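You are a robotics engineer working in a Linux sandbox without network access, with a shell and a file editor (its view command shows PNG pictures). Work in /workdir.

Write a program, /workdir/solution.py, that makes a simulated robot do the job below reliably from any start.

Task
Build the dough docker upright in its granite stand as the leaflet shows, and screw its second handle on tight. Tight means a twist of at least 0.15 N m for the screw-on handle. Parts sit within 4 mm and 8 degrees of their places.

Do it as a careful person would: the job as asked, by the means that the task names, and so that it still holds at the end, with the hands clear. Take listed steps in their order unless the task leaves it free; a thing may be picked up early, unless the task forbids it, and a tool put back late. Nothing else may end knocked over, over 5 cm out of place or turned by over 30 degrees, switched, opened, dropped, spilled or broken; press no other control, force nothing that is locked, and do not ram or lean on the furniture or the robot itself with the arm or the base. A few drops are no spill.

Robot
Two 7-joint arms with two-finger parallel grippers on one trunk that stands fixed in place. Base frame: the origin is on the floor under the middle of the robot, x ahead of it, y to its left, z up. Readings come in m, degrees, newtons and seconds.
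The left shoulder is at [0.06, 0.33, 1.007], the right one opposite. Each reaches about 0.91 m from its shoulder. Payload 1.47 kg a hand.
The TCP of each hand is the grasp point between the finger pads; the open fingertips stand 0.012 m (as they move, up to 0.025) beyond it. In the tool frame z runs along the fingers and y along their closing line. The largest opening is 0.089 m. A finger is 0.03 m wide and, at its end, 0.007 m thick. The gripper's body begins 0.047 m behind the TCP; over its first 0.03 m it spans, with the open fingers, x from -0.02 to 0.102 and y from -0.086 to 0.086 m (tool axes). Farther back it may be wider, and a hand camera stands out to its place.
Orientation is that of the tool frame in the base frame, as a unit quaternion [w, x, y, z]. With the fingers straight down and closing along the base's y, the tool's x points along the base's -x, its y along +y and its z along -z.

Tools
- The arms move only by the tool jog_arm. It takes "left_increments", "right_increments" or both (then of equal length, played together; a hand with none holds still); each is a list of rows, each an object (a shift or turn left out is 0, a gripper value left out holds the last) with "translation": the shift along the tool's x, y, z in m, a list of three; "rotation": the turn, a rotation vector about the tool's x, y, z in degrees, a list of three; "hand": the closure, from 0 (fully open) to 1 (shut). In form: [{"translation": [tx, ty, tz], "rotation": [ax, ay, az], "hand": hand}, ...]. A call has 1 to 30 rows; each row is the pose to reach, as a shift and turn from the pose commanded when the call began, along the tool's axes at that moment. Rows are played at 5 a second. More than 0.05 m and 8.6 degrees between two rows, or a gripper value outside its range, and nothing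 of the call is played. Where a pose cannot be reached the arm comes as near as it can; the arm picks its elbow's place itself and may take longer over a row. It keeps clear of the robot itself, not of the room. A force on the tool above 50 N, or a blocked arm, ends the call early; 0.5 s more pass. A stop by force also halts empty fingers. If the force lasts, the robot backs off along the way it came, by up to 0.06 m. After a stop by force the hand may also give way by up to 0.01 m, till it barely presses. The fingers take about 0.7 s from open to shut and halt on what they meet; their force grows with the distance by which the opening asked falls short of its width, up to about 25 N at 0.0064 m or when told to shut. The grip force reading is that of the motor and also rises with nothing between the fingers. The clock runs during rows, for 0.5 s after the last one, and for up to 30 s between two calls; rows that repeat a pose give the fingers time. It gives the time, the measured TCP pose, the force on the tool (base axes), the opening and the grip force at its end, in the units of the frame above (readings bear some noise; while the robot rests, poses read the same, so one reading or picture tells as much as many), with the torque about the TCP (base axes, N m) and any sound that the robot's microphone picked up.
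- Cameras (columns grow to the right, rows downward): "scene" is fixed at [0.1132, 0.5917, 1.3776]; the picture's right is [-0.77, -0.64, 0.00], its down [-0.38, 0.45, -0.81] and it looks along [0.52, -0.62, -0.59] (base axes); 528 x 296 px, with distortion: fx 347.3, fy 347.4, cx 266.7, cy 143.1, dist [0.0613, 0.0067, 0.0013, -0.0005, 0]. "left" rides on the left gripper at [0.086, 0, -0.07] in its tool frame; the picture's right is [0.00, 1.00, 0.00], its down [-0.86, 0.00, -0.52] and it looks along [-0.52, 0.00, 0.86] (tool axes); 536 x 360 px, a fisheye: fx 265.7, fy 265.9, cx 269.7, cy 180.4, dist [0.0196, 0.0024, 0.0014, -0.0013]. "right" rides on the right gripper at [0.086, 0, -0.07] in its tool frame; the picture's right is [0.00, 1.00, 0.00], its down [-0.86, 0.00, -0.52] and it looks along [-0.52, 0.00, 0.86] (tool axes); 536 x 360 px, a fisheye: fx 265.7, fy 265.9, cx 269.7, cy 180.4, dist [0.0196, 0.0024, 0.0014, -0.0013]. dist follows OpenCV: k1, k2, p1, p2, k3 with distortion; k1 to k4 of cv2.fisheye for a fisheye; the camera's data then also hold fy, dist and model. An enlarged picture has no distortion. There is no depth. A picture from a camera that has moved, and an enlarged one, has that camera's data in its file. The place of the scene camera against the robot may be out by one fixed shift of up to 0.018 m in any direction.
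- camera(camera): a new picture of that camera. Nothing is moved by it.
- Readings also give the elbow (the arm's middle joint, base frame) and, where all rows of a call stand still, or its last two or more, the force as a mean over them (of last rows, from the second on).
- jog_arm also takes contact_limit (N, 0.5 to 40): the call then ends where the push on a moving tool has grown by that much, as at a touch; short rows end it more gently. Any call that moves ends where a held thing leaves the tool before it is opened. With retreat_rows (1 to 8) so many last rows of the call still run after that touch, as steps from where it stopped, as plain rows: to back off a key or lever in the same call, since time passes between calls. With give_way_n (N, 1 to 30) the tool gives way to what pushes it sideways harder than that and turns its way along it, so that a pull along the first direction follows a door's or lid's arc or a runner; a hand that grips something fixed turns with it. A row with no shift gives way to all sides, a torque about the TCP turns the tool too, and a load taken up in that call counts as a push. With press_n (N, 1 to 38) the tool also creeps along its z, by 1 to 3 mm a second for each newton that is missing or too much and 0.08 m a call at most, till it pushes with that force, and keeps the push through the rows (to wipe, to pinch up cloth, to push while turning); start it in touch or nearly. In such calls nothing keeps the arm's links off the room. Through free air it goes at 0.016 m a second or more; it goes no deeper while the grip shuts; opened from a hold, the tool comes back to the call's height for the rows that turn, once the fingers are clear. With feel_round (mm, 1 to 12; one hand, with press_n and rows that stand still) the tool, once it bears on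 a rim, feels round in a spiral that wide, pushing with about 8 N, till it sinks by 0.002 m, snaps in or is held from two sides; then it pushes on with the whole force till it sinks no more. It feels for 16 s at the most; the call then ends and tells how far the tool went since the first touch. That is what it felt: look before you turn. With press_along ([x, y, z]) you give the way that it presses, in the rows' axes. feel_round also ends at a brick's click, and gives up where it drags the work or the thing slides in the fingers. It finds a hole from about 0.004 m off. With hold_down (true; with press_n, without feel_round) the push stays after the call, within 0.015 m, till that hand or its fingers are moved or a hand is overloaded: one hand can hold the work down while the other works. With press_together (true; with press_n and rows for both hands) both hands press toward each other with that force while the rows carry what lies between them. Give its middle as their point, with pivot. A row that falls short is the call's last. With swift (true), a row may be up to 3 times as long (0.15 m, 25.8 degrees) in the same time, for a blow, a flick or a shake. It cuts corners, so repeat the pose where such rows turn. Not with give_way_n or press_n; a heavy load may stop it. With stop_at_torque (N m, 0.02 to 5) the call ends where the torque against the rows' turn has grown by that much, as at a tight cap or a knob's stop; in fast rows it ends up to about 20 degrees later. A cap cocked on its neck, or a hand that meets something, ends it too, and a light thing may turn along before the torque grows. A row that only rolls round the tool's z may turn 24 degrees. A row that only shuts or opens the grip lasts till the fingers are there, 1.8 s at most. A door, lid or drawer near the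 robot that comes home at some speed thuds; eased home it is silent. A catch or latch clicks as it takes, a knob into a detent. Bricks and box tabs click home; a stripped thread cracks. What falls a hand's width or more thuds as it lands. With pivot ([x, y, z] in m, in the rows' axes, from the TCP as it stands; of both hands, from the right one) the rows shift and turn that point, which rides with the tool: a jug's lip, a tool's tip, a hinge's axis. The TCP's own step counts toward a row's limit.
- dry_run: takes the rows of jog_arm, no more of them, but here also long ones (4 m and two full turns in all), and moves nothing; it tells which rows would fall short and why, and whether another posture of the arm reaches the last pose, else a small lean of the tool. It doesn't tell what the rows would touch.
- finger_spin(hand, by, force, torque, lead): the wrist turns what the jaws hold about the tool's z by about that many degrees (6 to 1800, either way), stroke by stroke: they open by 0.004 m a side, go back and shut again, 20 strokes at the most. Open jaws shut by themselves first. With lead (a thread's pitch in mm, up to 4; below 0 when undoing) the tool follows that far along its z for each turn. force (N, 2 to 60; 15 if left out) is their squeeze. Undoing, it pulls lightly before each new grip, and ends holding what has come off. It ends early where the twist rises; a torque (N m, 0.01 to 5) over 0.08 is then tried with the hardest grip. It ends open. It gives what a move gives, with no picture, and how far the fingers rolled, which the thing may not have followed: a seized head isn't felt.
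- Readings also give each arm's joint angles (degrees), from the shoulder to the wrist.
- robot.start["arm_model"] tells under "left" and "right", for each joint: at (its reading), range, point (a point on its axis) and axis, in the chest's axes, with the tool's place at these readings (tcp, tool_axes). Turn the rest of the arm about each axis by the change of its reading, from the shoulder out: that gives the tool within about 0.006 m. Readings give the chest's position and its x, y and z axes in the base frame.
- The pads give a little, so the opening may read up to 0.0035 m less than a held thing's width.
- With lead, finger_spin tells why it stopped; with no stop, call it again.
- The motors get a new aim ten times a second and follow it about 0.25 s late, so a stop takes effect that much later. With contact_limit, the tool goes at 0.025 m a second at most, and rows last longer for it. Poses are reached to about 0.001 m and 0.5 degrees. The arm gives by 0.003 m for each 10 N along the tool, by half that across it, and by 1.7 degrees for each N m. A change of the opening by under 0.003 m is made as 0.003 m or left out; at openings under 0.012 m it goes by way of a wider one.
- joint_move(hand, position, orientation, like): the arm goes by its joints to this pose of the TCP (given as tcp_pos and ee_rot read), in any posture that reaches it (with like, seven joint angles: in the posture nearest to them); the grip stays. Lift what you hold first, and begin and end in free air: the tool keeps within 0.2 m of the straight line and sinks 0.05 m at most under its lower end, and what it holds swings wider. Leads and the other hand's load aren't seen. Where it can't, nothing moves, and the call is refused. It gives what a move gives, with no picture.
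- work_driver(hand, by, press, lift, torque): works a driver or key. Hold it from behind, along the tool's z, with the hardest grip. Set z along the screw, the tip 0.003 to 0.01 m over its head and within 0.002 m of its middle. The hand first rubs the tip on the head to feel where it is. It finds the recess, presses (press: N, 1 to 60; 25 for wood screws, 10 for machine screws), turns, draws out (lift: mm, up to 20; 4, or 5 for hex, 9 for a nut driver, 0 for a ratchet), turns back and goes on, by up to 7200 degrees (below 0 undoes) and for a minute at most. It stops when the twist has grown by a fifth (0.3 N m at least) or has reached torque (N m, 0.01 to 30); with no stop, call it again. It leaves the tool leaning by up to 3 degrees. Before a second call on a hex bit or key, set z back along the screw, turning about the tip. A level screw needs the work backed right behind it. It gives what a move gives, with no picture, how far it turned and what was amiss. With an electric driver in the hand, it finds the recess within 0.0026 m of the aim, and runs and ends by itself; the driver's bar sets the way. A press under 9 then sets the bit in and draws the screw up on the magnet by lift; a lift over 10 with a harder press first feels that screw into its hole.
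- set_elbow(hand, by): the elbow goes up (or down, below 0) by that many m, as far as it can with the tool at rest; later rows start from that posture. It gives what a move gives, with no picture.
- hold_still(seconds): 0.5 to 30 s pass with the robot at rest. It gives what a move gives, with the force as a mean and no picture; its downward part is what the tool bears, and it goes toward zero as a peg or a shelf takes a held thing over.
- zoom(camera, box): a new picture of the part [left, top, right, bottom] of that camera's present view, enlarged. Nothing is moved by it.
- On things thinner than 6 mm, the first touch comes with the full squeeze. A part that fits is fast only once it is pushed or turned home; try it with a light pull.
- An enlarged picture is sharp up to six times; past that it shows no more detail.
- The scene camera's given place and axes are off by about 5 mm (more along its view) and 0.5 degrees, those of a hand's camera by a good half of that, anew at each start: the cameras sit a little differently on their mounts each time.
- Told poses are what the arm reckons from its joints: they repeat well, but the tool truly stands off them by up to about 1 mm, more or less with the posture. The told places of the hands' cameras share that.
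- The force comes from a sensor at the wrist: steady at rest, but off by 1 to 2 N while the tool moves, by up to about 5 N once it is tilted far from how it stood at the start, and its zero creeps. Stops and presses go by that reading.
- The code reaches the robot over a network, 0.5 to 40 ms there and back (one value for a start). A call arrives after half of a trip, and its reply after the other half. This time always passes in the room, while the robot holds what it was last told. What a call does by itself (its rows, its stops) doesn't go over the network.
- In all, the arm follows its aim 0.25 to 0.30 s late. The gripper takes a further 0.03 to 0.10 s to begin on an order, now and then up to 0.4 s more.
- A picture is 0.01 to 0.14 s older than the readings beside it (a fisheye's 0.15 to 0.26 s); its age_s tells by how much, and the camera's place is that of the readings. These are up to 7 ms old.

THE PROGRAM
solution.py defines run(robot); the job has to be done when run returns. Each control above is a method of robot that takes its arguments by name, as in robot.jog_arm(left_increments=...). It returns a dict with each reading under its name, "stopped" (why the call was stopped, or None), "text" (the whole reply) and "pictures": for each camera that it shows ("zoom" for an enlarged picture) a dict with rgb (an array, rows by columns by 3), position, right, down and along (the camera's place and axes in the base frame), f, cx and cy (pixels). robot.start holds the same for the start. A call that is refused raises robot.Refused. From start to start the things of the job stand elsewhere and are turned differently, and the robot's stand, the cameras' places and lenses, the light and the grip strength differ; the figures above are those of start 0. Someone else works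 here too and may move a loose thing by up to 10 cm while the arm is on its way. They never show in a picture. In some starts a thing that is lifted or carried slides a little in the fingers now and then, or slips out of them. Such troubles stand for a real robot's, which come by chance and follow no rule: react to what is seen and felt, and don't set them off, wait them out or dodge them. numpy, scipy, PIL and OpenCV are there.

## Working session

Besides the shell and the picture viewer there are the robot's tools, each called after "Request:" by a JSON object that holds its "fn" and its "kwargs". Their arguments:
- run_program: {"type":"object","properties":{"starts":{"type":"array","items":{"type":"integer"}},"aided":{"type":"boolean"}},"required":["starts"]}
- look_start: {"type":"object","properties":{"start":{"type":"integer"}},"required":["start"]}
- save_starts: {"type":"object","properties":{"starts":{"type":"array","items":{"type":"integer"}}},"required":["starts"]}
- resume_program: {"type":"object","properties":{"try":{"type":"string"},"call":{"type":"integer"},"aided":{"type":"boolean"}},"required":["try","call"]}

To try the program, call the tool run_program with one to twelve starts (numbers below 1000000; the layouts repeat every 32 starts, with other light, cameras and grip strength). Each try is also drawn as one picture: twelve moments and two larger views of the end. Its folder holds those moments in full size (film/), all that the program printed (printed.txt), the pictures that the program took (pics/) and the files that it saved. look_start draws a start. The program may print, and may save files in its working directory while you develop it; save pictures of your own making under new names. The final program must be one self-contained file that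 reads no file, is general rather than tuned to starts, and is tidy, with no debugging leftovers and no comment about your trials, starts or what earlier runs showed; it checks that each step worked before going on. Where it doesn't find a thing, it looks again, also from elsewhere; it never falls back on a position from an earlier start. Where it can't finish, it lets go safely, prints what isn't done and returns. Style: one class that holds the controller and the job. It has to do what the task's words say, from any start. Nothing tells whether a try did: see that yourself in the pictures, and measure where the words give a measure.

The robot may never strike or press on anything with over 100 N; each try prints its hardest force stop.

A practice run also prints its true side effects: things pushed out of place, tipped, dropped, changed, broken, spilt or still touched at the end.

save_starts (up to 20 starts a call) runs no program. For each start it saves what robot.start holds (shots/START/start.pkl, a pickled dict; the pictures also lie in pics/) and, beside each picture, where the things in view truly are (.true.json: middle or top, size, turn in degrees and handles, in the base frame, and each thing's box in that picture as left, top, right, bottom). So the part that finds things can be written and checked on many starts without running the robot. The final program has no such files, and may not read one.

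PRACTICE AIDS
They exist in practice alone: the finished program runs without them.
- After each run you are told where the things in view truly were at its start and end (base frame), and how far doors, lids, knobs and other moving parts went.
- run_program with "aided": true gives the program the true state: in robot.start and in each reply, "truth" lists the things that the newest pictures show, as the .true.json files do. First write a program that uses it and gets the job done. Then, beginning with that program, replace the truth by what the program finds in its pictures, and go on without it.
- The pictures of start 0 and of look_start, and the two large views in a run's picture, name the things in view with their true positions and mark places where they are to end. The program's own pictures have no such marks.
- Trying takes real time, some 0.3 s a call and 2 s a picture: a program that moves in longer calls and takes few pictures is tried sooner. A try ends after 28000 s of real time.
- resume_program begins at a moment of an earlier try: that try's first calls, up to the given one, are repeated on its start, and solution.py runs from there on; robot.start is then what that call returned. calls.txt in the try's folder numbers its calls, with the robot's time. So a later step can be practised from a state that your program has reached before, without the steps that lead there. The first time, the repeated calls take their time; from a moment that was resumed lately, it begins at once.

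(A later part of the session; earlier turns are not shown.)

```bash
cd /workdir && cat src/d_arm.py src/e_plans.py
```

```text
# ------------------------------------------------------------------------------------------------ hand and arm
FULL_OPENING = 0.0888
HALF_PAD = 0.015
PARKED = np.array([0.46, 0.37, 1.12])
CAMERA = frame((0.086, 0, -0.07)) @ pitch(-31.15) @ spin(90)
PALM = np.array([(x, y, -55, 8) for x in (-17, 0, 17) for y in (-24, 0, 24)]
                + [(0, -25, -74, 27), (0, 25, -74, 27), (0, -15, -112, 37), (0, 15, -112, 37), (0, 0, -155, 45),
                   (0, 0, -200, 48), (-44, 0, -95, 19), (-44, 0, -113, 19), (90, 0, -86, 24), (69, 0, -105, 14),
                   (50, 0, -120, 14)]) * MM


def finger_reach(opening):
    """How far the fingertips stand beyond the TCP."""
    return np.sqrt(0.055 ** 2 - (opening / 2 - 0.008935) ** 2) - 0.03004


def hand_balls(opening):
    """The hand as rows of middle and radius, in the tool frame."""
    pad, tip = opening / 2 / MM, finger_reach(opening) / MM
    finger = [(x, pad + 4, tip - back, 4) for x in (-11, -3.7, 3.7, 11) for back in (4, 12, 21, 30)]
    finger += [(x, pad + y, tip, 0) for x in (-15, 15) for y in (0, 7)]
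    finger += [(0, pad + 10, tip - 44, 16), (0, 37 + 0.7 * pad, -48, 19), (0, 42, -68, 22)]
    return np.vstack([np.array(finger) * [MM, side * MM, MM, MM] for side in (-1, 1)] + [PALM])


def arm_of(model, chest):
    """An arm's joints and, as its neighbours, the other arm's column and parked hand."""
    tool = frame(model["tcp"])
    tool[:3, :3] = np.array(model["tool_axes"]).T
    points = apply(chest, np.array(model["point"]))
    across = [1, -np.sign(points[0, 1]), 1]
    neighbours = [Record(shape=PILLAR, pose=frame(np.abs(place) * across))
                  for place in ((*points[0, :2], TABLE_TOP), PARKED - [0.02, 0, 0])]
    return Record(at=np.array(model["at"]), limits=np.array(model["range"]).T, tool=chest @ tool, points=points,
                  axes=unit(np.array(model["axis"]) @ chest[:3, :3].T), neighbours=neighbours)


def forward(arm, joints):
    """For rows of joint angles: the tool's pose, a point on each joint's axis, and that axis."""
    link, points, axes = np.tile(np.eye(4), (len(joints), 1, 1)), [], []
    for point, axis, turn in zip(arm.points, arm.axes, np.radians(joints - arm.at).T[..., None, None]):
        points.append(link[:, :3, :3] @ point + link[:, :3, 3])
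        axes.append(link[:, :3, :3] @ axis)
        twist = np.zeros((4, 4))
        twist[:3] = np.c_[np.cross(np.eye(3), axis), np.cross(point, axis)]
        link = link @ (np.eye(4) + np.sin(turn) * twist + (1 - np.cos(turn)) * (twist @ twist))
    return link @ arm.tool, np.stack(points, 1), np.stack(axes, 1)


def inverse(arm, poses, seeds=None):
    """Joint angles with the elbow upright for each of the poses, and whether they reach it."""
    joints = np.tile([0.0, 17, 0, 80, 0, 60, 0], (len(poses), 1)) if seeds is None else seeds.copy()
    if seeds is None:
        joints[:, 0] = heading((poses[:, :3, 3] - 0.2 * poses[:, :3, 2] - arm.points[0]).T) * np.sign(arm.axes[0, 2])
    busy = np.arange(len(poses))
    for _ in range(24):
        if not len(busy):
            break
        tool, points, axes = forward(arm, joints[busy])
        turn = np.radians(turn_of(poses[busy, :3, :3] @ tool[:, :3, :3].transpose(0, 2, 1)))
        miss = np.c_[poses[busy, :3, 3] - tool[:, :3, 3], 0.3 * turn, -0.2 * np.radians(joints[busy, 2])]
        rates = np.dstack([np.cross(axes, tool[:, None, :3, 3] - points), 0.3 * axes, np.zeros((len(busy), 7))])
        rates[:, 2, 6] = 0.2
        step = np.linalg.solve(rates @ rates.transpose(0, 2, 1) + 1e-4 * np.eye(7), rates @ miss[..., None])[..., 0]
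        step /= np.maximum(1, np.abs(step).max(1, keepdims=True) / 0.5)
        joints[busy] = np.clip(joints[busy] + np.degrees(step), *arm.limits)
        joints[:, 3] = np.maximum(joints[:, 3], 30)
        busy = busy[length(miss) > MM]
    return joints, ~np.isin(np.arange(len(poses)), busy)


def strain(joints):
    """Zero for an easy posture; one where the arm is stretched, folded, or its wrist straight or wound up."""
    elbow, roll, bend, twist = np.abs(joints[:, 3:]).T
    excess = [(60 - elbow) / 22, (elbow - 140) / 22, (roll - 100) / 50, (38 - bend) / 18, (bend - 85) / 40,
              (twist - 100) / 55]
    return np.max(np.maximum(excess, 0), axis=0)


def arm_balls(points):
    """The arm as balls, from the points on its joints' axes."""
    shoulder, elbow, wrist = points[:, 1], points[:, 3], points[:, 5]
    middles = np.stack([(shoulder + elbow) / 2, elbow, 0.65 * elbow + 0.35 * wrist, 0.3 * elbow + 0.7 * wrist, wrist], 1)
    return np.dstack([middles, np.tile([0.08, 0.10, 0.075, 0.065, 0.07], (len(points), 1))])


# ------------------------------------------------------------------------------------------------ planning
APPROACH = 0.06
LIFT = 0.06
HOVER = 0.012
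DRAG = 0.045
STROKE = 90
ROOM = 0.03


def gripping(width, opening, grips):
    """A kind of grip. Each has the tool's pose in the part's frame before and after the jaws have squared the
    part up, a cost, and a family within which the part can be put in the same places."""
    poses, holds, costs, families = zip(*grips)
    return Record(width=width, opening=opening, poses=np.array(poses), holds=np.array(holds), costs=np.array(costs),
                  families=families)


def ring_grips(width, spiked=False):
    """Grips across a ring, with the pads' lower corner just over its underside."""
    grips = []
    for tilt, low in grid((15, 10, 20, 1, 25, -10, 30, 35, 40, 50, -25, -40), (0.0015, 0.003)):
        side, inset = np.sign(tilt), np.clip(0.0025 / np.tan(np.radians(abs(tilt))), 0.003, HALF_PAD)
        turns = range(15 * int(abs(tilt) <= 15), 360, 30) if spiked else range(0, 360, 15)
        pose = downward((-side * inset, 0, low), 0, tilt) @ frame((side * HALF_PAD, 0, -finger_reach(width)))
        grips += [(spin(turn) @ pose, spin(turn) @ pose, abs(tilt - 14) / 15 + 500 * low, (tilt, low)) for turn in turns]
    return gripping(width, width + 0.015, grips)


def rod_grips(width, opening, heights, tilts, turns, skews=(0,), across=np.eye(4)):
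    """Grips on a rod, at heights along it (each with a cost) and with the fingertips more or less past its axis.

    A skew is a turn about the upright of a lying rod; across turns the jaws to close another way."""
    grips = []
    for height, tilt, depth, turn, skew in grid(list(heights), tilts, (0.016, 0.010, 0.005, 0.001), turns, skews):
        hold = across @ downward((0, 0, 0), turn, tilt) @ rise(depth - finger_reach(width))
        cost = heights[height] + abs(tilt - 20) / 100 + 80 * (0.016 - depth) + abs(skew) / 30
        grips.append((frame((0, 0, height), (skew, 0, 0)) @ hold, rise(height) @ hold, cost,
                      (height, tilt, depth, turn % 90)))
    return gripping(width, opening, grips)


GRIPS = {
    WHEEL.name: [ring_grips(0.055, spiked=True)],
    SPACER.name: [ring_grips(0.030)],
    COLLAR.name: [ring_grips(0.032)],
    AXLE.name: [rod_grips(0.010, 0.036, {0.185: 0}, (25, 35), range(0, 360, 15)),
                rod_grips(0.010, 0.036, {0.14: 0, 0.105: 0}, range(65, 100, 10), range(0, 360, 15)),
                rod_grips(0.010, 0.036, {0.185: 0, 0.14: 0, 0.105: 0}, range(25, 100, 10), range(0, 360, 15))],
    HANDLE.name: [rod_grips(0.026, 0.046, {0.057: 0, 0.045: 0.1, 0.033: 0.4}, range(-120, 121, 10), range(0, 360, 90)),
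                  rod_grips(0.026, 0.056, {0.052: 0, 0.033: 0}, range(-150, 151, 10), (0, 180), (-20, 0, 20)),
                  rod_grips(0.070, 0.086, {0.035: 0}, range(-180, 180, 10), (0, 180), (-14, -7, 0, 7, 14),
                            frame(turn=(90, 0, 0)))]}


def level_ahead(tools):
    """The level direction from the wrist to the camera's side."""
    return unit(np.cross(UP, tools[..., :3, 1]))


def backed(tools, distance=APPROACH):
    return tools @ rise(-distance)


def lifted(tools):
    return shifted(tools, LIFT * unit(UP - 0.5 * tools[..., :3, 2]))


def standing(things):
    return [thing for thing in things if thing.shape is not TABLE and thing.shape is not BOARD]


def efforts(arm, stages):
    """The cost of each of many moves, infinite where the arm can't make it, with the joint angles at its stages.

    A stage has the tool's poses, the balls that ride on it, and the things to keep clear of."""
    costs, joints = np.zeros(len(stages[0][0])), np.zeros((len(stages), len(stages[0][0]), 7))
    for tools, balls, things in stages:
        going = np.isfinite(costs)
        costs[going] += np.where(clearance(things, carried(tools[going], balls)) < 0, np.inf, 0)
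    for number, (tools, balls, things) in enumerate(stages):
        going = np.isfinite(costs)
        joints[number, going], reached = inverse(arm, tools[going], joints[number - 1, going] if number else None)
        hard = strain(joints[number, going])
        gap = np.minimum(clearance(things + arm.neighbours, arm_balls(forward(arm, joints[number, going])[1])) / 5,
                         clearance(standing(things) + arm.neighbours, carried(tools[going], balls)))
        cramped = np.maximum(1 - gap / 0.008, 0)
        costs[going] += np.where(reached & (hard < 1) & (gap >= 0), (2 * hard ** 2 + cramped) / len(stages), np.inf)
    return costs + np.abs(joints[0, :, 6]) / 600, joints


def picking(part, grips, things):
    """The stages of taking a part with each of the grips."""
    tools = part.pose @ grips.poses
    wide, shut, with_part = hand_balls(grips.opening), hand_balls(grips.width), [*things, part]
    return [(backed(tools), hand_balls(FULL_OPENING), with_part), (backed(tools, APPROACH / 3), wide, with_part),
            (tools, wide, with_part), (tools, shut, things), (lifted(tools), shut, things)]


def plan_placing(arm, held, goal, things):
    """The best of a goal's poses for a held part, whose pose is given in the tool frame."""
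    shape, grips, grip = held.shape, held.grips, np.linalg.inv(held.pose)
    down = goal.poses @ grip
    tilt = angle(grip[:3, 2], -UP)
    unseen = angle((grip @ CAMERA)[:3, 3], UP) > shape.blindness - 12
    if goal.final and (unseen or shape is HANDLE and tilt > 42):
        return Record(cost=np.inf)
    wide, shut = hand_balls(grips.opening), hand_balls(grips.width)
    laden = np.vstack([shut, carried(held.pose, shape.balls)])
    descents = goal.over - goal.poses[:, 2, 3]
    above = shifted(down, UP * descents[:, None])
    behind = 0.045 + 0.0025 * max(tilt - 30, 0) * (shape is AXLE)
    lookouts = shifted(above, -behind * level_ahead(above)) if goal.final else above
    stages = [(lookouts, laden, things), (above, laden, things), ((above + down) / 2, shut, things),
              (down, shut, things), (down, wide, things), (backed(down), wide, things)]
    if goal.final and shape is HANDLE:
        stages += [(goal.poses @ spin(-turn) @ grip, wide, things) for turn in (STROKE / 2, STROKE)]
    costs, joints = efforts(arm, stages)
    i = np.argmin(costs + goal.costs)
    return Record(cost=costs[i] + goal.costs[i], final=goal.final, place=goal.poses[i], lookout=lookouts[i],
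                  joints=joints[0, i], descent=descents[i])


def plan_drag(arm, part, things):
    """How shut fingertips on a part best drag it toward the middle of a board and away from other things.

    A ring on its edge is toppled rather than rolled."""
    balls, shut = carried(part.pose, part.shape.balls), hand_balls(0)
    top = np.r_[middle_of(part)[:2], np.max(balls[:, 2] + balls[:, 3])]
    ways = grid(range(0, 360, 15), (-50, -30, 10, 20, 30, 40, 50, 60), range(0, 360, 30))
    starts = np.array([downward(top, yaw, tilt) @ frame((HALF_PAD * np.sign(tilt), 0, -finger_reach(0)))
                       for yaw, tilt, _ in ways])
    shifts = np.array([DRAG * spin(way)[:3, 0] for way in ways[:, 2]])
    ends = shifted(starts, shifts)
    costs, joints = efforts(arm, [(tools, shut, things) for tools in (backed(starts), starts, ends, lifted(ends))])
    for share in (0.3, 1):
        dragged = balls + np.c_[share * shifts + 0.005 * UP, np.zeros(len(shifts))][:, None]
        costs[clearance(things, dragged) < 0] = np.inf
    boards = np.array([thing.pose[:3, 3] for thing in things if thing.shape is BOARD])
    costs += 30 * length((top + shifts)[:, None] - boards).min(1)
    costs += 60 * np.maximum(0.06 - clearance(standing(things), dragged), 0)
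    costs += 5 * (shifts @ np.cross(part.pose[:3, 2], UP) / DRAG) ** 2 * (part.shape in STACK)
    costs[(top + shifts)[:, 0] < min(boards[0, 0] - 0.14, top[0] - MM)] = np.inf
    i = costs.argmin()
    return Record(cost=costs[i], start=starts[i], end=ends[i], joints=joints[0, i],
                  depth=top[2] - middle_of(part)[2])


def plan_look(arm, part, things):
    """Tool poses whose camera shows a part from near by, with their costs and joint angles."""
    points = apply(part.pose, part.shape.balls[:, :3])
    middle, away = points.mean(0), 0.085 + 0.5 * length(np.ptp(points, axis=0))
    stands = grid(range(0, 360, 30), (-15, 0, 15, 50, 65, 80), (away, away + 0.05, away + 0.1))
    tools = np.array([downward(middle, yaw, tilt) @ frame((0.25 * far, 0, -far)) for yaw, tilt, far in stands])
    costs, joints = efforts(arm, [(tools, hand_balls(FULL_OPENING), [*things, part])])
    sights = (tools @ CAMERA)[:, :3, 3] - middle
    askew = np.abs(angle(sights, part.pose[:3, 2]) - part.shape.aspect)
    rays = np.c_[sights, np.zeros(len(sights))][:, None] * np.linspace(0.15, 1, 25)[:, None] + np.r_[middle, 0]
    costs += np.maximum(askew - 25, 0) / 20 + 3 * (clearance(standing(things), rays) < 0)
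    costs += 10 * stands[:, 2] + np.abs(stands[:, 1] - 15) / 100 + 4 * length(middle - arm.points[0])
    return tools, costs, joints[0]


def stances(shape):
    """The ways to put a part down over a spot, the handiest first."""
    return [np.eye(4), rise(0.014) @ pitch(90) @ frame(-shape.middle)] if shape is HANDLE else [np.eye(4)]


def free_spots(things, stand, count=14):
    """Level spots with room round them, and a cost for each that is low where both arms reach well."""
    boards = [thing for thing in things if thing.shape is BOARD]
    (x, right), (_, left) = boards[0].pose[:2, 3], boards[1].pose[:2, 3]
    spots = grid(x + np.arange(-0.12, 0.13, 0.04), np.arange(right - 0.08, left + 0.09, 0.04), [BOARD_TOP - 0.004])
    rims = beyond_boards(things, spots)
    spots[:, 2] = np.where(rims < 0, BOARD_TOP, TABLE_TOP)
    room = clearance(standing(things), np.c_[spots, np.zeros(len(spots))][:, None])
    costs = 4 * length(spots[:, :2] - (0.56, stand.pose[1, 3] / 2)) + 20 * np.maximum(0.09 - room, 0)
    costs[(np.abs(rims) < 0.036) | (room < 0.04)] = np.inf
    best = np.argsort(costs)[:count]
    return spots[best], costs[best]


def route(arm, start, end, balls, things):
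    """The postures by which an arm gets from one posture to another with the most room, or None."""
    shoulder = arm.points[0]
    inward = -np.sign(shoulder[1]) * np.array([-15, 5, 25, 45])
    hubs = np.array([frame(shoulder, (0, 0, yaw)) @ downward((far, 0, high), 0, 15)
                     for yaw in inward for far, high in ((0.46, -0.1), (0.46, 0.08), (0.6, 0.06))])
    ends = np.array([start, end] * 2)
    exits = shifted(forward(arm, ends)[0], np.repeat([(0, 0, 0.08), (-0.05, 0, 0.16)], 2, axis=0))
    stops = np.vstack([start, end, inverse(arm, hubs)[0], inverse(arm, exits, ends)[0]])
    first, second = np.triu_indices(len(stops), 1)
    shares = np.linspace(0, 1, 30)[:, None]
    tools, points, _ = forward(arm, (stops[first, None] * (1 - shares) + stops[second, None] * shares).reshape(-1, 7))
    gaps = clearance(things + arm.neighbours, np.hstack([carried(tools, balls), arm_balls(points)]))
    gaps = gaps.reshape(len(first), -1)
    costs = np.zeros((len(stops), len(stops)))
    costs[first, second] = (40 + length(stops[first] - stops[second]) + 600 * np.mean(np.maximum(1 - gaps / ROOM, 0), 1))
    costs[first, second] *= gaps.min(1) > min(gaps[0, 0], gaps[0, -1], 0.004) - 0.002
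    before = dijkstra(costs, directed=False, indices=1, return_predecessors=True)[1]
    way = [before[0]]
    while way[-1] > 1:
        way.append(before[way[-1]])
    return stops[way] if way[-1] == 1 else None
```

```bash
cd /workdir && sed -n 1,300p src/f_job.py
```

```text
# ------------------------------------------------------------------------------------------------ the job
SIDES = {"left": 1, "right": -1}
ORDER = [AXLE, *STACK, HANDLE]
PATIENCE = 30
SEARCHES = 4
NUDGES = np.array([(0, 0), (1.5, 0), (-1.5, 0), (0.8, 1.3), (-0.8, -1.3), (-0.8, 1.3), (0.8, -1.3)]) * MM
SNUG = 0.1
FIRM = 0.18
TIGHT = 0.5
BEARING_TURN = 40


class DockerBuilder:
    """The robot's controller and the job. One hand works at a time while the other waits out of the way.

    A step that goes wrong raises RuntimeError; the part's move is then begun anew from what the cameras show."""

    def __init__(self, robot):
        self.robot, self.state = robot, dict(robot.start)
        chest = frame(robot.start["chest position"])
        chest[:3, :3] = np.array(robot.start["chest axes"]).T
        self.arms = {hand: arm_of(robot.start["arm_model"][hand], chest) for hand in SIDES}
        self.mounts = dict.fromkeys(SIDES, CAMERA)
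        self.hand = "right"
        self.aim = self.tool()
        self.room, self.stand, self.loose = [Record(shape=TABLE, pose=rise(TABLE_TOP))], None, []
        self.built, self.held, self.offered, self.losses, self.outdated = [], None, None, [], True
        self.borne, self.tight, self.setbacks, self.misses = 0, False, 0, 0
        self.chance = np.random.default_rng(0)

    # ---- the robot's controls
    def call(self, control, **arguments):
        try:
            reply = getattr(self.robot, control)(**arguments)
        except self.robot.Refused as refusal:
            raise RuntimeError(f"{control} was refused: {refusal}") from refusal
        self.state.update(reply)
        return reply

    def reading(self, name):
        return np.array(self.state[f"{self.hand}_{name}"])

    def tool(self):
        pose = frame(self.reading("tcp_pos"))
        pose[:3, :3] = Rotation.from_quat(np.roll(self.reading("ee_rot"), -1)).as_matrix()
        return pose

    def rest(self):
        """Waits till the arm is still, and returns the upward force on the tool."""
        self.call("hold_still", seconds=0.5)
        return self.reading("mean force")[2]

    def arrived(self, stop, aim):
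        """Notes where a move has left the commanded pose, and checks that the held part is still there."""
        self.aim = self.tool() if stop else aim
        if self.held and self.reading("grip_width") < self.held.grips.width - 0.007:
            self.losses.append(self.carrying())
            self.held = None
            raise RuntimeError("it left the fingers")

    def jog(self, *poses, step=0.03, turn=7.5, **options):
        """Goes through the poses in straight lines, and returns why it was stopped, if it was."""
        path = [row for a, b in zip((self.aim, *poses), poses) for row in line(a, b, step, turn)]
        for first in range(0, len(path), 30):
            rows = [relative(self.aim, pose) for pose in path[first:first + 30]]
            rows = [{"translation": row[:3, 3].tolist(), "rotation": turn_of(row).tolist()} for row in rows]
            stop = self.call("jog_arm", **{f"{self.hand}_increments": rows}, **options)["stopped"]
            self.arrived(stop or "press_n" in options, path[first + len(rows) - 1])
            if stop:
                return stop
        return None

    def go(self, *poses):
        """A straight move through free air."""
        if self.jog(*poses) or length(self.reading("tcp_pos") - poses[-1][:3, 3]) > 0.006:
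            self.aim = self.tool()
            raise RuntimeError("the arm was held up")

    def feel(self, pose, force):
        """Goes toward a pose till something pushes back, and returns how far short it ended."""
        self.jog(pose, step=0.004, contact_limit=force)
        return length(self.reading("tcp_pos") - pose[:3, 3])

    def fingers(self, opening):
        if abs(self.reading("grip_width") - opening) > 0.002:
            self.call("jog_arm", **{f"{self.hand}_increments": [{"hand": 1 - opening / FULL_OPENING}]})

    def grip(self, grips):
        self.fingers(max(grips.width - 0.013, 0))
        if abs(self.reading("grip_width") - grips.width) > 0.004:
            self.fingers(grips.opening)
            raise RuntimeError("the fingers didn't close on it")

    def way_to(self, joints):
        return route(self.arms[self.hand], self.reading("joint angles"), joints, self.riding(), self.things())

    def travel(self, pose, joints=None):
        """Goes to a pose by the joints, round the things that are known."""
        arm = self.arms[self.hand]
        way = self.way_to(inverse(arm, pose[None])[0][0] if joints is None else joints)
        if way is None:
            raise RuntimeError("no free way for the arm")
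        for posture, aim in zip(way, [*forward(arm, way)[0][:-1], pose]):
            orientation = np.roll(Rotation.from_matrix(aim[:3, :3]).as_quat(), 1)
            stop = self.call("joint_move", hand=self.hand, position=aim[:3, 3].tolist(),
                             orientation=orientation.tolist(), like=posture.tolist())["stopped"]
            self.arrived(stop, aim)
            if stop:
                raise RuntimeError("the arm was held up")

    def park(self):
        pose = downward(PARKED * [1, SIDES[self.hand], 1], 0, 15)
        if length(self.reading("tcp_pos") - pose[:3, 3]) > 0.01:
            self.travel(pose)

    def use(self, hand):
        """Parks the working hand and takes up the given one."""
        if hand != self.hand:
            self.park()
            self.hand = hand
            self.aim = self.tool()

    # ---- what is where
    def things(self, but=None):
        if not self.stand:
            return self.room
        things = *self.room, self.stand, *self.loose, *on_stand(self.stand, self.built)
        return [thing for thing in things if thing is not but]

    def riding(self):
        """The hand and what it holds, as balls in the tool frame."""
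        balls = hand_balls(self.reading("grip_width"))
        return np.vstack([balls, carried(self.held.pose, self.held.shape.balls)]) if self.held else balls

    def view(self, picture):
        tool = self.tool()
        hand = carried(tool, hand_balls(self.reading("grip_width")))
        return masked(view_of(picture, tool @ self.mounts[self.hand]), hand)

    def look_about(self):
        """All that the working hand's camera shows."""
        self.rest()
        return self.view(self.call("camera", camera=self.hand)["pictures"][self.hand])

    def look(self, *things):
        """An enlarged picture of the things from the working hand, as a list of one view."""
        self.rest()
        lens = view_of(self.robot.start["pictures"][self.hand], self.tool() @ self.mounts[self.hand])
        pixels = project(lens, np.vstack([apply(thing.pose, thing.shape.balls[:, :3]) for thing in things]))
        size = np.array(lens.clear.shape[::-1])
        low, high = np.clip([pixels.min(0) - 25, pixels.max(0) + 25], 0, size)
        half = np.clip((high - low).max(), 100, size.min()) / 2
        centre = np.clip((low + high) / 2, half, size - half)
        box = np.r_[centre - half, centre + half].astype(int).tolist()
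        return [self.view(self.call("zoom", camera=self.hand, box=box)["pictures"]["zoom"])]

    def calibrate(self):
        """Finds how the working hand's camera sits on its mount, from where it sees the open fingers."""
        self.fingers(FULL_OPENING)
        self.rest()
        views = [view_of(self.call("zoom", camera=self.hand, box=[left, 215, left + 80, 320])["pictures"]["zoom"],
                         CAMERA) for left in (120, 340)]
        seen = best_fit(views, FINGERS, [np.eye(4)], grid(*[np.arange(-10, 11) * MM] * 3), MM, FINGERS.slack)
        if seen.support < CLEARLY_SEEN:
            raise RuntimeError(f"the {self.hand} camera doesn't show the fingers")
        self.mounts[self.hand] = relative(seen.pose, CAMERA)

    def overview(self):
        """Views of the working hand's half of the table, from other places after each setback."""
        side, views = SIDES[self.hand], []
        for x, y, yaw, tilt in ((0.52, 0.36, 0, 15), (0.68, 0.31, 0, 35), (0.6, 0.1, -25, 25)):
            wander = self.chance.uniform(-0.03, 0.03, 3) * [1, 1, 0] * (self.setbacks > 0)
            self.travel(downward(wander + (x, y * side, 1.05), yaw * side, tilt))
            views.append(self.look_about())
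        return views

    def survey(self):
        """Finds the furnishings, the stand and the parts that are still loose."""
        views = []
        for hand in sorted(SIDES, key=lambda hand: hand != self.hand):
            self.use(hand)
            self.fingers(FULL_OPENING)
            views += self.overview()
        self.room, self.stand, self.loose = scene_in(views, self.built, ORDER[len(self.built):])
        self.outdated = False

    def go_near(self, part, unrest):
        """Brings a camera near a part, if it can; the more unrest, the likelier from an unusual side."""
        options = []
        for hand, arm in self.arms.items():
            tools, costs, joints = plan_look(arm, part, self.things(but=part))
            costs = self.dither(costs, unrest)
            options.append((costs.min(), hand, tools[costs.argmin()], joints[costs.argmin()]))
        for cost, hand, pose, joints in sorted(options, key=lambda option: option[0]):
            if np.isfinite(cost):
                self.use(hand)
                self.fingers(FULL_OPENING)
                if self.way_to(joints) is not None:
                    self.travel(pose, joints)
                    return True
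        return False

    def search(self, shape):
        """Yields what may be a fallen part, as seen from four sides of where one was lost, the stand and the boards."""
        losses = [part for part in self.losses[::-1] if part.shape is shape]
        for site in [*losses, self.stand, *[thing for thing in self.room if thing.shape is BOARD]]:
            for side in heading(site.pose[:3, 0]) + np.arange(0, 360, 90):
                spot = frame((*site.pose[:2, 3], TABLE_TOP), (0, 0, side)) @ frame((0.08, 0, 0.03), (0, 55, 0))
                if self.go_near(Record(shape=WHEEL, pose=spot), self.setbacks):
                    views = [masked(self.look_about(), bulk(on_stand(self.stand, self.built)))]
                    yield from find(views, shape, spot[:2, 3] - 0.15, spot[:2, 3] + 0.15, 2, self.things(), fallen=True)

    # ---- planning
    def dither(self, costs, unrest):
        """Costs with some chance added, so that a move that failed isn't tried over and over."""
        return costs + self.chance.uniform(0, min(0.4 * unrest, 2), len(costs))

    def seat_height(self):
        """How high over the stand's foot the next part belongs."""
        return SOCKET_FLOOR + (FLANGE_TOP + RING_HEIGHT * (len(self.built) - 1) if self.built else 0)

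    def goals(self, shape):
        """Where a part may go next: its place on the docker, else a free spot from which to take it anew."""
        spins = np.array([spin(turn) for turn in range(0, 360, {AXLE.name: 90, WHEEL.name: 30}.get(shape.name, 15))])
        if shape is AXLE:
            ends, mouth = [SOCKET_FLOOR], STAND_HEIGHT
        elif shape is HANDLE:
            ends, mouth = [AXLE_TIP], AXLE_TIP
        else:
            ends = [max(AXLE_TIP - depth, self.seat_height() + 0.003) for depth in (0.06, 0.045, 0.035, 0.025)]
            mouth = AXLE_TIP
        poses = np.concatenate([self.stand.pose @ rise(end) @ spins for end in ends])
        falls = poses[:, 2, 3] - poses[:, 2, 3].min()
        yield Record(final=True, poses=poses, costs=20 * falls, over=TABLE_TOP + mouth + HOVER)
        spots, costs = free_spots(self.things(), self.stand)
        for stance in stances(shape):
            poses = np.array([frame(spot, (0, 0, turn)) @ stance for spot in spots for turn in range(0, 360, 30)])
            yield Record(final=False, poses=poses, costs=np.repeat(costs, 12), over=BOARD_TOP + 0.05)

    def plan_pick(self, part, grips):
        """The hand and the grip of a kind that bring a part nearest to its place, or None."""
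        things, picks = self.things(but=part), []
        for hand, arm in self.arms.items():
            costs, joints = efforts(arm, picking(part, grips, things))
            costs = self.dither(costs + grips.costs, self.setbacks) + 0.3 * (hand != self.hand)
            picks += [(costs[i], hand, i, joints[0, i]) for i in np.flatnonzero(np.isfinite(costs))]
        for goal in self.goals(part.shape):
            best, tried = Record(cost=np.inf), set()
            for cost, hand, i, joints in sorted(picks, key=lambda pick: pick[0]):
                if cost < best.cost and (hand, grips.families[i]) not in tried:
                    tried.add((hand, grips.families[i]))
                    held = Record(shape=part.shape, grips=grips, pose=np.linalg.inv(grips.holds[i]), tries=0)
                    cost += plan_placing(self.arms[hand], held, goal, things).cost
                    if cost < best.cost:
                        best = Record(cost=cost, hand=hand, grip=grips.poses[i], joints=joints, held=held)
            if np.isfinite(best.cost):
                return best
        return None

    def plan_delivery(self):
        for goal in self.goals(self.held.shape):
            if goal.final and (self.outdated or self.held.tries >= len(NUDGES)):
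                continue
            plan = plan_placing(self.arms[self.hand], self.held, goal, self.things())
            if np.isfinite(plan.cost):
                return plan
        raise RuntimeError("there is nowhere to put it")

    # ---- fetching a part
    def see(self, part, poses, reach):
        """Looks for a loose part within a reach of one of the poses, notes where it is, and tells if it is there."""
        views = self.look(part)
        step = max(0.0015, reach / 8)
        seen = best_fit(views, part.shape, poses, around(reach, step), step, part.shape.slack, tries=6)
        seen = settled(views, seen, [*self.room, self.stand])
        if seen.support > CLEARLY_SEEN:
            part.pose = seen.pose
        return seen.support > CLEARLY_SEEN

    def is_there(self, part):
        """Tells whether a close look shows a part; only then does it count as a loose one."""
        others = [other for other in self.loose if other is not part]
        self.loose = [part, *others]
        there = self.go_near(part, self.setbacks) and self.see(part, guesses(part), 0.016)
        self.loose = self.loose if there else others
        return there

    def candidates(self, shape):
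        """Yields the known parts of a shape that are still there, or else the first that a search finds."""
        for part in np.roll([part for part in self.loose if part.shape is shape], -(self.setbacks // 2)):
            if self.is_there(part):
                yield part
            elif not self.setbacks:
                raise RuntimeError("it isn't where it was seen")
        if not any(part.shape is shape for part in self.loose):
            yield from islice(filter(self.is_there, self.search(shape)), 1)

    def choose(self, shape):
        """The first loose part of a shape that a hand can take, and the plan for that."""
        part = None
```

```bash
cd /workdir && sed -n 300,600p src/f_job.py; cat src/z_dev.py; cat tools/build.py
```

```text
        part = None
        for part in self.candidates(shape):
            for grips in GRIPS[shape.name]:
                plan = self.plan_pick(part, grips)
                if plan:
                    return part, plan
        if not part:
            self.misses += 1
            raise RuntimeError("it is nowhere to be seen")
        self.drag(part)
        raise RuntimeError("no hand could take it where it lay")

    def drag(self, part):
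        """Presses the shut fingertips on a part and draws it to a better place, if there is one."""
        plans = {hand: plan_drag(arm, part, self.things(but=part)) for hand, arm in self.arms.items()}
        hand, plan = min(plans.items(), key=lambda option: option[1].cost)
        if np.isfinite(plan.cost):
            self.use(hand)
            self.fingers(0)
            self.travel(backed(plan.start), plan.joints)
            self.go(shifted(plan.start, 0.01 * UP))
            self.feel(shifted(plan.start, -plan.depth * UP), 3)
            end = shifted(self.aim, plan.end[:3, 3] - plan.start[:3, 3])
            self.jog(end, step=0.003, press_n=7, press_along=(-UP @ self.aim[:3, :3]).tolist())
            self.jog(lifted(self.aim))

    def fetch(self, shape):
        if self.outdated:
            self.survey()
        part, plan = self.choose(shape)
        self.use(plan.hand)
        self.fingers(FULL_OPENING)
        self.travel(backed(part.pose @ plan.grip), plan.joints)
        earlier = part.pose
        if not self.see(part, guesses(part) if shape in STACK else [earlier], 0.008):
            raise RuntimeError("it has gone from its place")
        grasp = (part.pose if shape in STACK else rolled_like(part.pose, earlier)) @ plan.grip
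        self.fingers(plan.held.grips.opening)
        self.go(backed(grasp, APPROACH / 2))
        if self.feel(grasp, 5) > 0.003:
            raise RuntimeError("the fingers met something on the way to it")
        self.grip(plan.held.grips)
        self.held, self.loose = plan.held, [other for other in self.loose if other is not part]
        self.held.pose[:3, 3] += relative(self.tool(), grasp)[:3, 3] * [1, 0, 1]
        self.go(lifted(self.aim))

    # ---- delivering it
    def carrying(self):
        return Record(shape=self.held.shape, pose=self.tool() @ self.held.pose)

    def sight(self, *marks):
        """Measures how the part sits in the fingers and, by a mark on the docker, where that stands."""
        views = self.look(self.carrying(), *marks)
        part = in_fingers(views, self.carrying(), self.tool())
        self.held.pose = rolled_like(relative(self.tool(), part.pose), self.held.pose)
        for mark in marks:
            seen = level_fit(views, mark, 0.01)
            if min(seen.support, part.support) < CLEARLY_SEEN:
                self.outdated = self.held.tries > 1
                raise RuntimeError("it can't be lined up with its place")
            yaw = heading((seen if mark is self.stand else self.stand).pose[:3, 0])
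            self.stand.pose = frame((*seen.pose[:2, 3], TABLE_TOP), (0, 0, yaw))

    def hover(self, place, height):
        """Brings the held part over a place, and returns the tool's pose with the part down there."""
        down = place @ np.linalg.inv(self.held.pose)
        self.go(shifted(down, UP * height))
        return down

    def release(self):
        opening, self.held = self.held.grips.opening, None
        self.fingers(opening)
        self.go(backed(self.aim))

    def deliver(self):
        """Brings the held part to the docker, or else puts it down to be taken anew."""
        shape, plan = self.held.shape, self.plan_delivery()
        nudge = NUDGES[self.held.tries % len(NUDGES)]
        self.held.tries += 1
        self.offered = None
        self.travel(plan.lookout, plan.joints)
        if not plan.final:
            self.sight()
            self.feel(shifted(self.hover(plan.place, plan.descent), -0.003 * UP), 2.5)
            self.loose.insert(0, self.carrying())
            self.release()
            return
        place = relative(self.stand.pose, plan.place)
        self.sight([thing for thing in self.things()[::-1] if thing.shape in (STAND, AXLE, WHEEL)][0]
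                   if self.built else self.stand)
        ahead = level_ahead(self.aim)
        place = shifted(self.stand.pose @ place, nudge[0] * ahead + nudge[1] * np.cross(UP, ahead))
        if shape is HANDLE:
            self.screw_on(self.hover(place, plan.descent))
        else:
            self.offered = Record(shape=shape, pose=rise(self.seat_height()))
            self.slide_on(self.hover(place, plan.descent))

    def slide_on(self, down):
        """Lowers the axle into its socket or a ring onto the axle, and lets go once it is well in.

        The square socket takes the axle only when their sides agree, so after a miss that is turned either way."""
        mouth, spare, force = (AXLE_TIP, 0, 4) if self.built else (STAND_HEIGHT, 0.004, 9)
        self.feel(shifted(down, -spare * UP), force)
        if self.carrying().pose[2, 3] > TABLE_TOP + mouth - 0.008:
            if not self.built:
                self.held.pose = self.held.pose @ spin(6 * self.held.tries * (-1) ** self.held.tries)
            raise RuntimeError("it didn't go in")
        self.release()

    def confirm(self):
        """Checks that the part last offered to the docker sits in its place, looking from elsewhere if need be."""
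        part = Record(shape=self.offered.shape, pose=self.stand.pose @ self.offered.pose)
        for again in range(4):
            if again and not self.go_near(part, again - 1):
                break
            if level_fit(self.look(part), part, 0.004).support > SURELY_SEEN:
                self.built.append(self.offered)
                self.offered = None
                return
        self.offered = None
        raise RuntimeError("it isn't in its place")

    # ---- the screw-on handle
    def screwed(self, pose, degrees):
        """A pose turned clockwise about the docker's axis, and sunk as the thread would sink it."""
        axis = self.stand.pose[:3, 3]
        return frame(axis - UP * THREAD_PITCH * degrees / 360, (0, 0, -degrees)) @ shifted(pose, -axis)

    def stroke(self, home, end, **options):
        """Turns the hand about the docker's axis to so many degrees past a pose; tells whether it got there."""
        start = self.turned(home, self.aim)
        turns = np.linspace(start, end, int(abs(end - start) / 7.5) + 2)[1:]
        return not self.jog(*[self.screwed(home, turn) for turn in turns], turn=8.5, **options)

    @staticmethod
    def turned(home, pose):
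        return -turn_of(pose @ np.linalg.inv(home))[2]

    def twist(self):
        """The torque on the hand about the docker's axis."""
        lever = self.reading("tcp_pos") - self.stand.pose[:3, 3]
        return self.reading("torque")[2] + np.cross(lever, self.reading("wrist_force"))[2]

    def start_thread(self, down):
        """Sets the handle on the stud and turns it under pressure; a light pull tells whether the thread took."""
        weight = self.rest()
        self.feel(shifted(down, -0.008 * UP), 3)
        home = self.aim
        self.stroke(home, STROKE, press_n=5, press_along=(-UP @ home[:3, :3]).tolist())
        # A press leaves the commanded pose some way under the tool, so the rise is measured.
        for _ in range(6):
            self.jog(shifted(self.aim, 0.003 * UP))
            self.aim = self.tool()
            if self.aim[2, 3] > home[2, 3] + 0.002:
                break
        if self.rest() > weight - 2:
            raise RuntimeError("the thread didn't take")
        self.jog(self.screwed(home, STROKE))
        return home

    def turn_down(self, home, twist):
        """One stroke: fast while the handle runs free, in small steps once it bears. Returns the last twist.

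        It is tight at a hard stop, or when it has borne a firm twist for as far as the stack can give."""
        idle, steps = self.twist(), 4 * (twist > SNUG)
        self.fingers(0)
        if self.reading("grip_width") < 0.02:
            raise RuntimeError("it has come off the axle")
        for _ in range(STROKE):
            if steps or twist > SNUG:
                self.stroke(home, self.turned(home, self.aim) + 2)
                steps = max(steps - 1, 0)
            else:
                self.borne, steps = 0, 0 if self.stroke(home, STROKE, stop_at_torque=SNUG + 0.02) else 6
            twist = self.twist() - idle
            self.borne += 2 * (twist > FIRM)
            self.tight = twist > TIGHT or self.borne > BEARING_TURN
            if self.tight or self.turned(home, self.aim) > STROKE - 1:
                break
        return twist

    def screw_on(self, down):
        """Starts the handle and screws it down stroke by stroke. It is let go only once the thread holds it."""
        home = self.start_thread(down)
        grip, self.held, twist = self.held.pose, None, 0
        for strokes in range(1, 2 * FULL_TURNS * 360 // STROKE):
            self.fingers(0.05)
            home = shifted(home, -UP * THREAD_PITCH * STROKE / 360)
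            self.stroke(home, self.turned(home, self.aim) - STROKE)
            twist = self.turn_down(home, twist)
            if self.tight:
                break
        roll = heading(relative(self.stand.pose, self.tool() @ grip)[:3, 0])
        self.offered = Record(shape=HANDLE, pose=rise(self.seat_height()) @ spin(roll))
        self.tight = self.tight and strokes * STROKE > (FULL_TURNS - 2) * 360
        self.fingers(0.05)
        self.go(backed(self.aim))

    # ---- the whole
    def recover(self):
        """Gets the hand clear after a setback."""
        self.outdated = self.outdated or not self.held
        self.jog(shifted(self.aim, LIFT * UP) if self.held else backed(self.aim))

    def persist(self, task, step):
        """Repeats a step till it tells that the task is done, and gets clear after each setback."""
        self.setbacks, self.misses, stuck = 0, 0, False
        for _ in range(PATIENCE):
            try:
                if stuck:
                    stuck = False
                    self.recover()
                if step():
                    return
            except RuntimeError as setback:
                print(f"{task}: {setback}")
                self.setbacks, stuck = self.setbacks + 1, True
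            if self.misses == SEARCHES:
                break
        raise RuntimeError(f"gave up on the {task}")

    def get_ready(self):
        for hand in SIDES:
            self.hand = hand
            self.aim = self.tool()
            self.go(shifted(self.aim, UP * max(1.1 - self.aim[2, 3], 0)))
            self.park()
            self.go(shifted(self.aim, [0.03 * (self.setbacks % 4), 0, 0]))
            self.calibrate()
        return True

    def advance(self):
        """Takes the next step with the part that is due, and tells whether that is now on the docker."""
        count = len(self.built)
        if self.held:
            self.deliver()
        elif self.offered:
            self.confirm()
        else:
            self.fetch(ORDER[count])
        return len(self.built) > count

    def withdraw(self):
        """Puts down what is still held, and parks the hand."""
        self.outdated = True
        if self.held and self.setbacks < 3:
            self.deliver()
        elif self.held:
            self.feel(shifted(self.aim, UP * (TABLE_TOP - self.aim[2, 3])), 3)
            self.release()
        self.park()
        return True

    def build(self):
        try:
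            self.persist("cameras", self.get_ready)
            for shape in ORDER:
                self.persist(shape.name, self.advance)
        except RuntimeError as failure:
            missing = ", ".join(shape.name for shape in ORDER[len(self.built):])
            print(f"Not done ({failure}). Still to go on: {missing}.")
        if not self.tight:
            print("Not done: the screw-on handle isn't screwed down tight.")
        with suppress(RuntimeError):
            self.persist("withdrawal", self.withdraw)


def run(robot):
    DockerBuilder(robot).build()


# ================================================================ development hooks
import pickle, time, os, builtins, traceback
_log = open("log.txt", "w")
def log(*a): builtins.print(*a, file=_log, flush=True)
def print(*a):
    log("PRINT", *a)
    if "Not done" in a[0]: builtins.print(_N[0], *a)
np.set_printoptions(suppress=True, linewidth=250, precision=4)
_B = DockerBuilder; _ME = []; _N = [0]; _LOOKS = []
_call = _B.call
def _logged_call(self, control, **k):
    _ME[:] = [self]; _N[0] += 1
    try: r = _call(self, control, **k)
    except RuntimeError as e: log(_N[0], control, "REFUSED", e); raise
    h = self.hand; s = self.state
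    open("clock.txt", "a").write(f"{_N[0]} {time.time():.1f} {s['time']}\n")
    opts = {a: (np.round(b, 2).tolist() if not isinstance(b, str) else b) for a, b in k.items() if "incre" not in a and a not in ("position", "orientation", "hand", "seconds", "camera")}
    rows = k.get(h + "_increments")
    if rows: opts["n"] = len(rows); opts.update({"hand": round(rows[0]["hand"], 2)} if "hand" in rows[0] else {})
    if control in ("zoom", "camera"): log(_N[0], control, h, opts)
    else: log(_N[0], control, h[0], opts, "t", s["time"], s[h + "_tcp_pos"], "q", np.round(s[h + "_joint angles"]).astype(int).tolist(), "w", s[h + "_grip_width"], "F", s.get(h + "_mean force") if control == "hold_still" else s[h + "_wrist_force"], "Tz", s[h + "_torque"][2], ("STOP " + r["stopped"]) if r["stopped"] else "", *[l for l in r["text"].split("\n") if "sound" in l or "heard" in l or "felt" in l or "short" in l])
    return r
_B.call = _logged_call
_view_of = view_of; _masked = masked
def view_of(picture, pose):
    v = _view_of(picture, pose); v.number = _N[0]; v.hiding = ()
    return v
def masked(view, balls):
    v = _masked(view, balls); v.hiding = balls
    return v
def _truth(name, c):
    tr = _ME[0].state.get("truth") or []
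    tr = [t for t in (tr["things"] if isinstance(tr, dict) else tr) if name.split()[-1] in t["name"]]
    if not tr: return ""
    t = min(tr, key=lambda t: length(c - t["centre"]))
    return f"ERR {np.round((c - t['centre']) * 1000, 1)} T{t['tilt']} Y{t['yaw']}"
def _tell(tag, t):
    so = np.array(t.shape.solids); c = apply(t.pose, np.array([0, 0, (so[:, 0].min() + so[:, 1].max()) / 2]))
    log("   ", tag, t.shape.name, c, "sup %.2f tilt %.1f hd %.1f" % (t.support, angle(t.pose[:3, 2], UP), heading(t.pose[:3, 0])), _truth(t.shape.name, c))
_DEPTH = [0]
def _wrap_fit(name):
    inner = globals()[name]
    def outer(views, *a, **k):
        _DEPTH[0] += 1; t0 = time.process_time()
        try: r = inner(views, *a, **k)
        finally: _DEPTH[0] -= 1
        if not _DEPTH[0]:
            found = [*r[0][1:], r[1], *r[2]] if name == "scene_in" else r if name == "find" else [r]
            for t in found: _tell(name, t)
            if time.process_time() - t0 > 3: log("    cpu", name, round(time.process_time() - t0, 1))
            _LOOKS.append(dict(kind=name, views=[dict(number=v.number, hiding=v.hiding, pose=v.pose) for v in views], tool=_ME[0].tool(), found=[(t.shape.name, t.pose, t.support) for t in found], args=[(x.shape.name, x.pose) if isinstance(x, Record) and hasattr(x, "pose") else x.name if isinstance(x, Record) else None if name == "scene_in" else x for x in a[:2]], truth=_ME[0].state.get("truth")))
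            pickle.dump(_LOOKS, open("looks.pkl", "wb"))
        return r
    globals()[name] = outer
for _name in ("best_fit", "settled", "in_fingers", "level_fit", "scene_in", "find"): _wrap_fit(_name)
def _wrap_method(name, show):
    inner = getattr(_B, name)
    def outer(self, *a, **k):
        t0 = time.process_time(); r = inner(self, *a, **k)
        log("  >", name, show(self, r, *a), "cpu %.1f" % (time.process_time() - t0)); return r
    setattr(_B, name, outer)
_wrap_method("plan_pick", lambda s, r, p, g: r and f"{p.shape.name} w {g.width} {r.hand} cost {r.cost:.2f} tilt {angle(r.grip[:3, 2], -UP):.0f} at {r.grip[:3, 3]}")
_wrap_method("plan_delivery", lambda s, r: f"final {r.final} cost {r.cost:.2f} place {r.place[:3, 3]} q {r.joints.round()}")
_wrap_method("calibrate", lambda s, r: f"{relative(CAMERA, s.mounts[s.hand])[:3, 3] * 1000} {turn_of(relative(CAMERA, s.mounts[s.hand]))}")
_wrap_method("persist", lambda s, r, *a: f"======== built {len(s.built)} setbacks {s.setbacks} {a[0]}")
_wrap_method("turn_down", lambda s, r, *a: f"twist {r:.2f} borne {s.borne} tight {s.tight}")
_run = run
def run(robot):
    try: _run(robot)
    except Exception: builtins.print(traceback.format_exc()[-1500:]); log(traceback.format_exc())
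import glob,sys
fs=sorted(glob.glob('/workdir/src/[a-y]_*.py'))+(['/workdir/src/z_dev.py'] if 'dev' in sys.argv else [])+[a for a in sys.argv[1:] if a.endswith('.py')]
s=''.join(open(f).read() for f in fs)
compile(s,'solution.py','exec'); open('/workdir/solution.py','w').write(s); print(len(s.splitlines()),'lines')
```

```bash
cd /workdir && cp -r src old/src_ctx8a && cat tools/ed.py && cat tools/t22.py && cat tools/ev.py && awk 'length>120 {print FILENAME": "FNR": "length}' src/[a-f]*.py; python -m pyflakes --version
```

```text
def sub(f,a,b):
    s=open(f).read(); assert s.count(a)==1,(f,a,s.count(a)); open(f,'w').write(s.replace(a,b))
A,B,C,D,E,F,Z=[f'/workdir/src/{n}.py' for n in ('a_geometry','b_shapes','c_vision','d_arm','e_plans','f_job','z_dev')]
def cut(f,a,b,new):
    s=open(f).read(); i=s.index(a); j=s.index(b,i) if b else len(s); open(f,'w').write(s[:i]+new+s[j:])
from lk import *
ims=[]
for a in sys.argv[1:]:
    r,n=a.split(':'); L=looks(rundir(*r.split('.'))); ls=[l for l in L if l['n']==int(n)]
    if any(l['kind']=='settled' for l in ls): ls=[l for l in ls if l['kind']=='settled']
    im=draw(vw(ls[0])[0],[t for l in ls for t in things(l)],gamma=0.9); cv2.putText(im,a+' '+' '.join('%.2f'%t.support for l in ls for t in things(l)[:2]),(5,25),0,0.8,(0,255,255),2); ims.append(im)
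tile(ims,min(len(ims),4),size=None if len(ims)<4 else 400)
import sys,glob,re
# compact event list per start
short={'it left the fingers':'slip',"it isn't where it was seen":'notseen','it is nowhere to be seen':'NOWHERE',"the fingers didn't close on it":'noclose','no hand could take it where it lay':'drag',"it didn't go in":'noin',"it can't be lined up with its place":'noline','it has gone from its place':'gone',"the thread didn't take":'nothread',"it isn't in its place":'NOTPLACED','the fingers met something on the way to it':'met'}
for d in sorted(glob.glob(f'/workdir/runs/{int(sys.argv[1]):03d}_start*'),key=lambda d:int(d.split('start')[-1])):
    out=[];n=0;dr=False
    for l in open(d+'/log.txt'):
        if l[0].isdigit(): n=l.split()[0]
        if l.startswith('DROPPED'): dr=True
        if l.startswith('PRINT') and 'Not done' not in l:
            a,b=l[6:].strip().split(': ',1); b=short.get(b,b)
            out.append(f"{n}{a.split()[-1][0].upper()}:{'D' if dr else b}"); dr=False
        if 'twist' in l and 'tight True' in l: out.append('TIGHT'+l.split()[3])
        if 'Traceback' in l: out.append('CRASH')
    print(d.split('start')[-1],' '.join(out))
src/b_shapes.py: 52: 129
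src/b_shapes.py: 64: 121
src/b_shapes.py: 143: 122
src/d_arm.py: 83: 121
src/e_plans.py: 25: 121
src/e_plans.py: 197: 121
python3.13: No module named pyflakes
```

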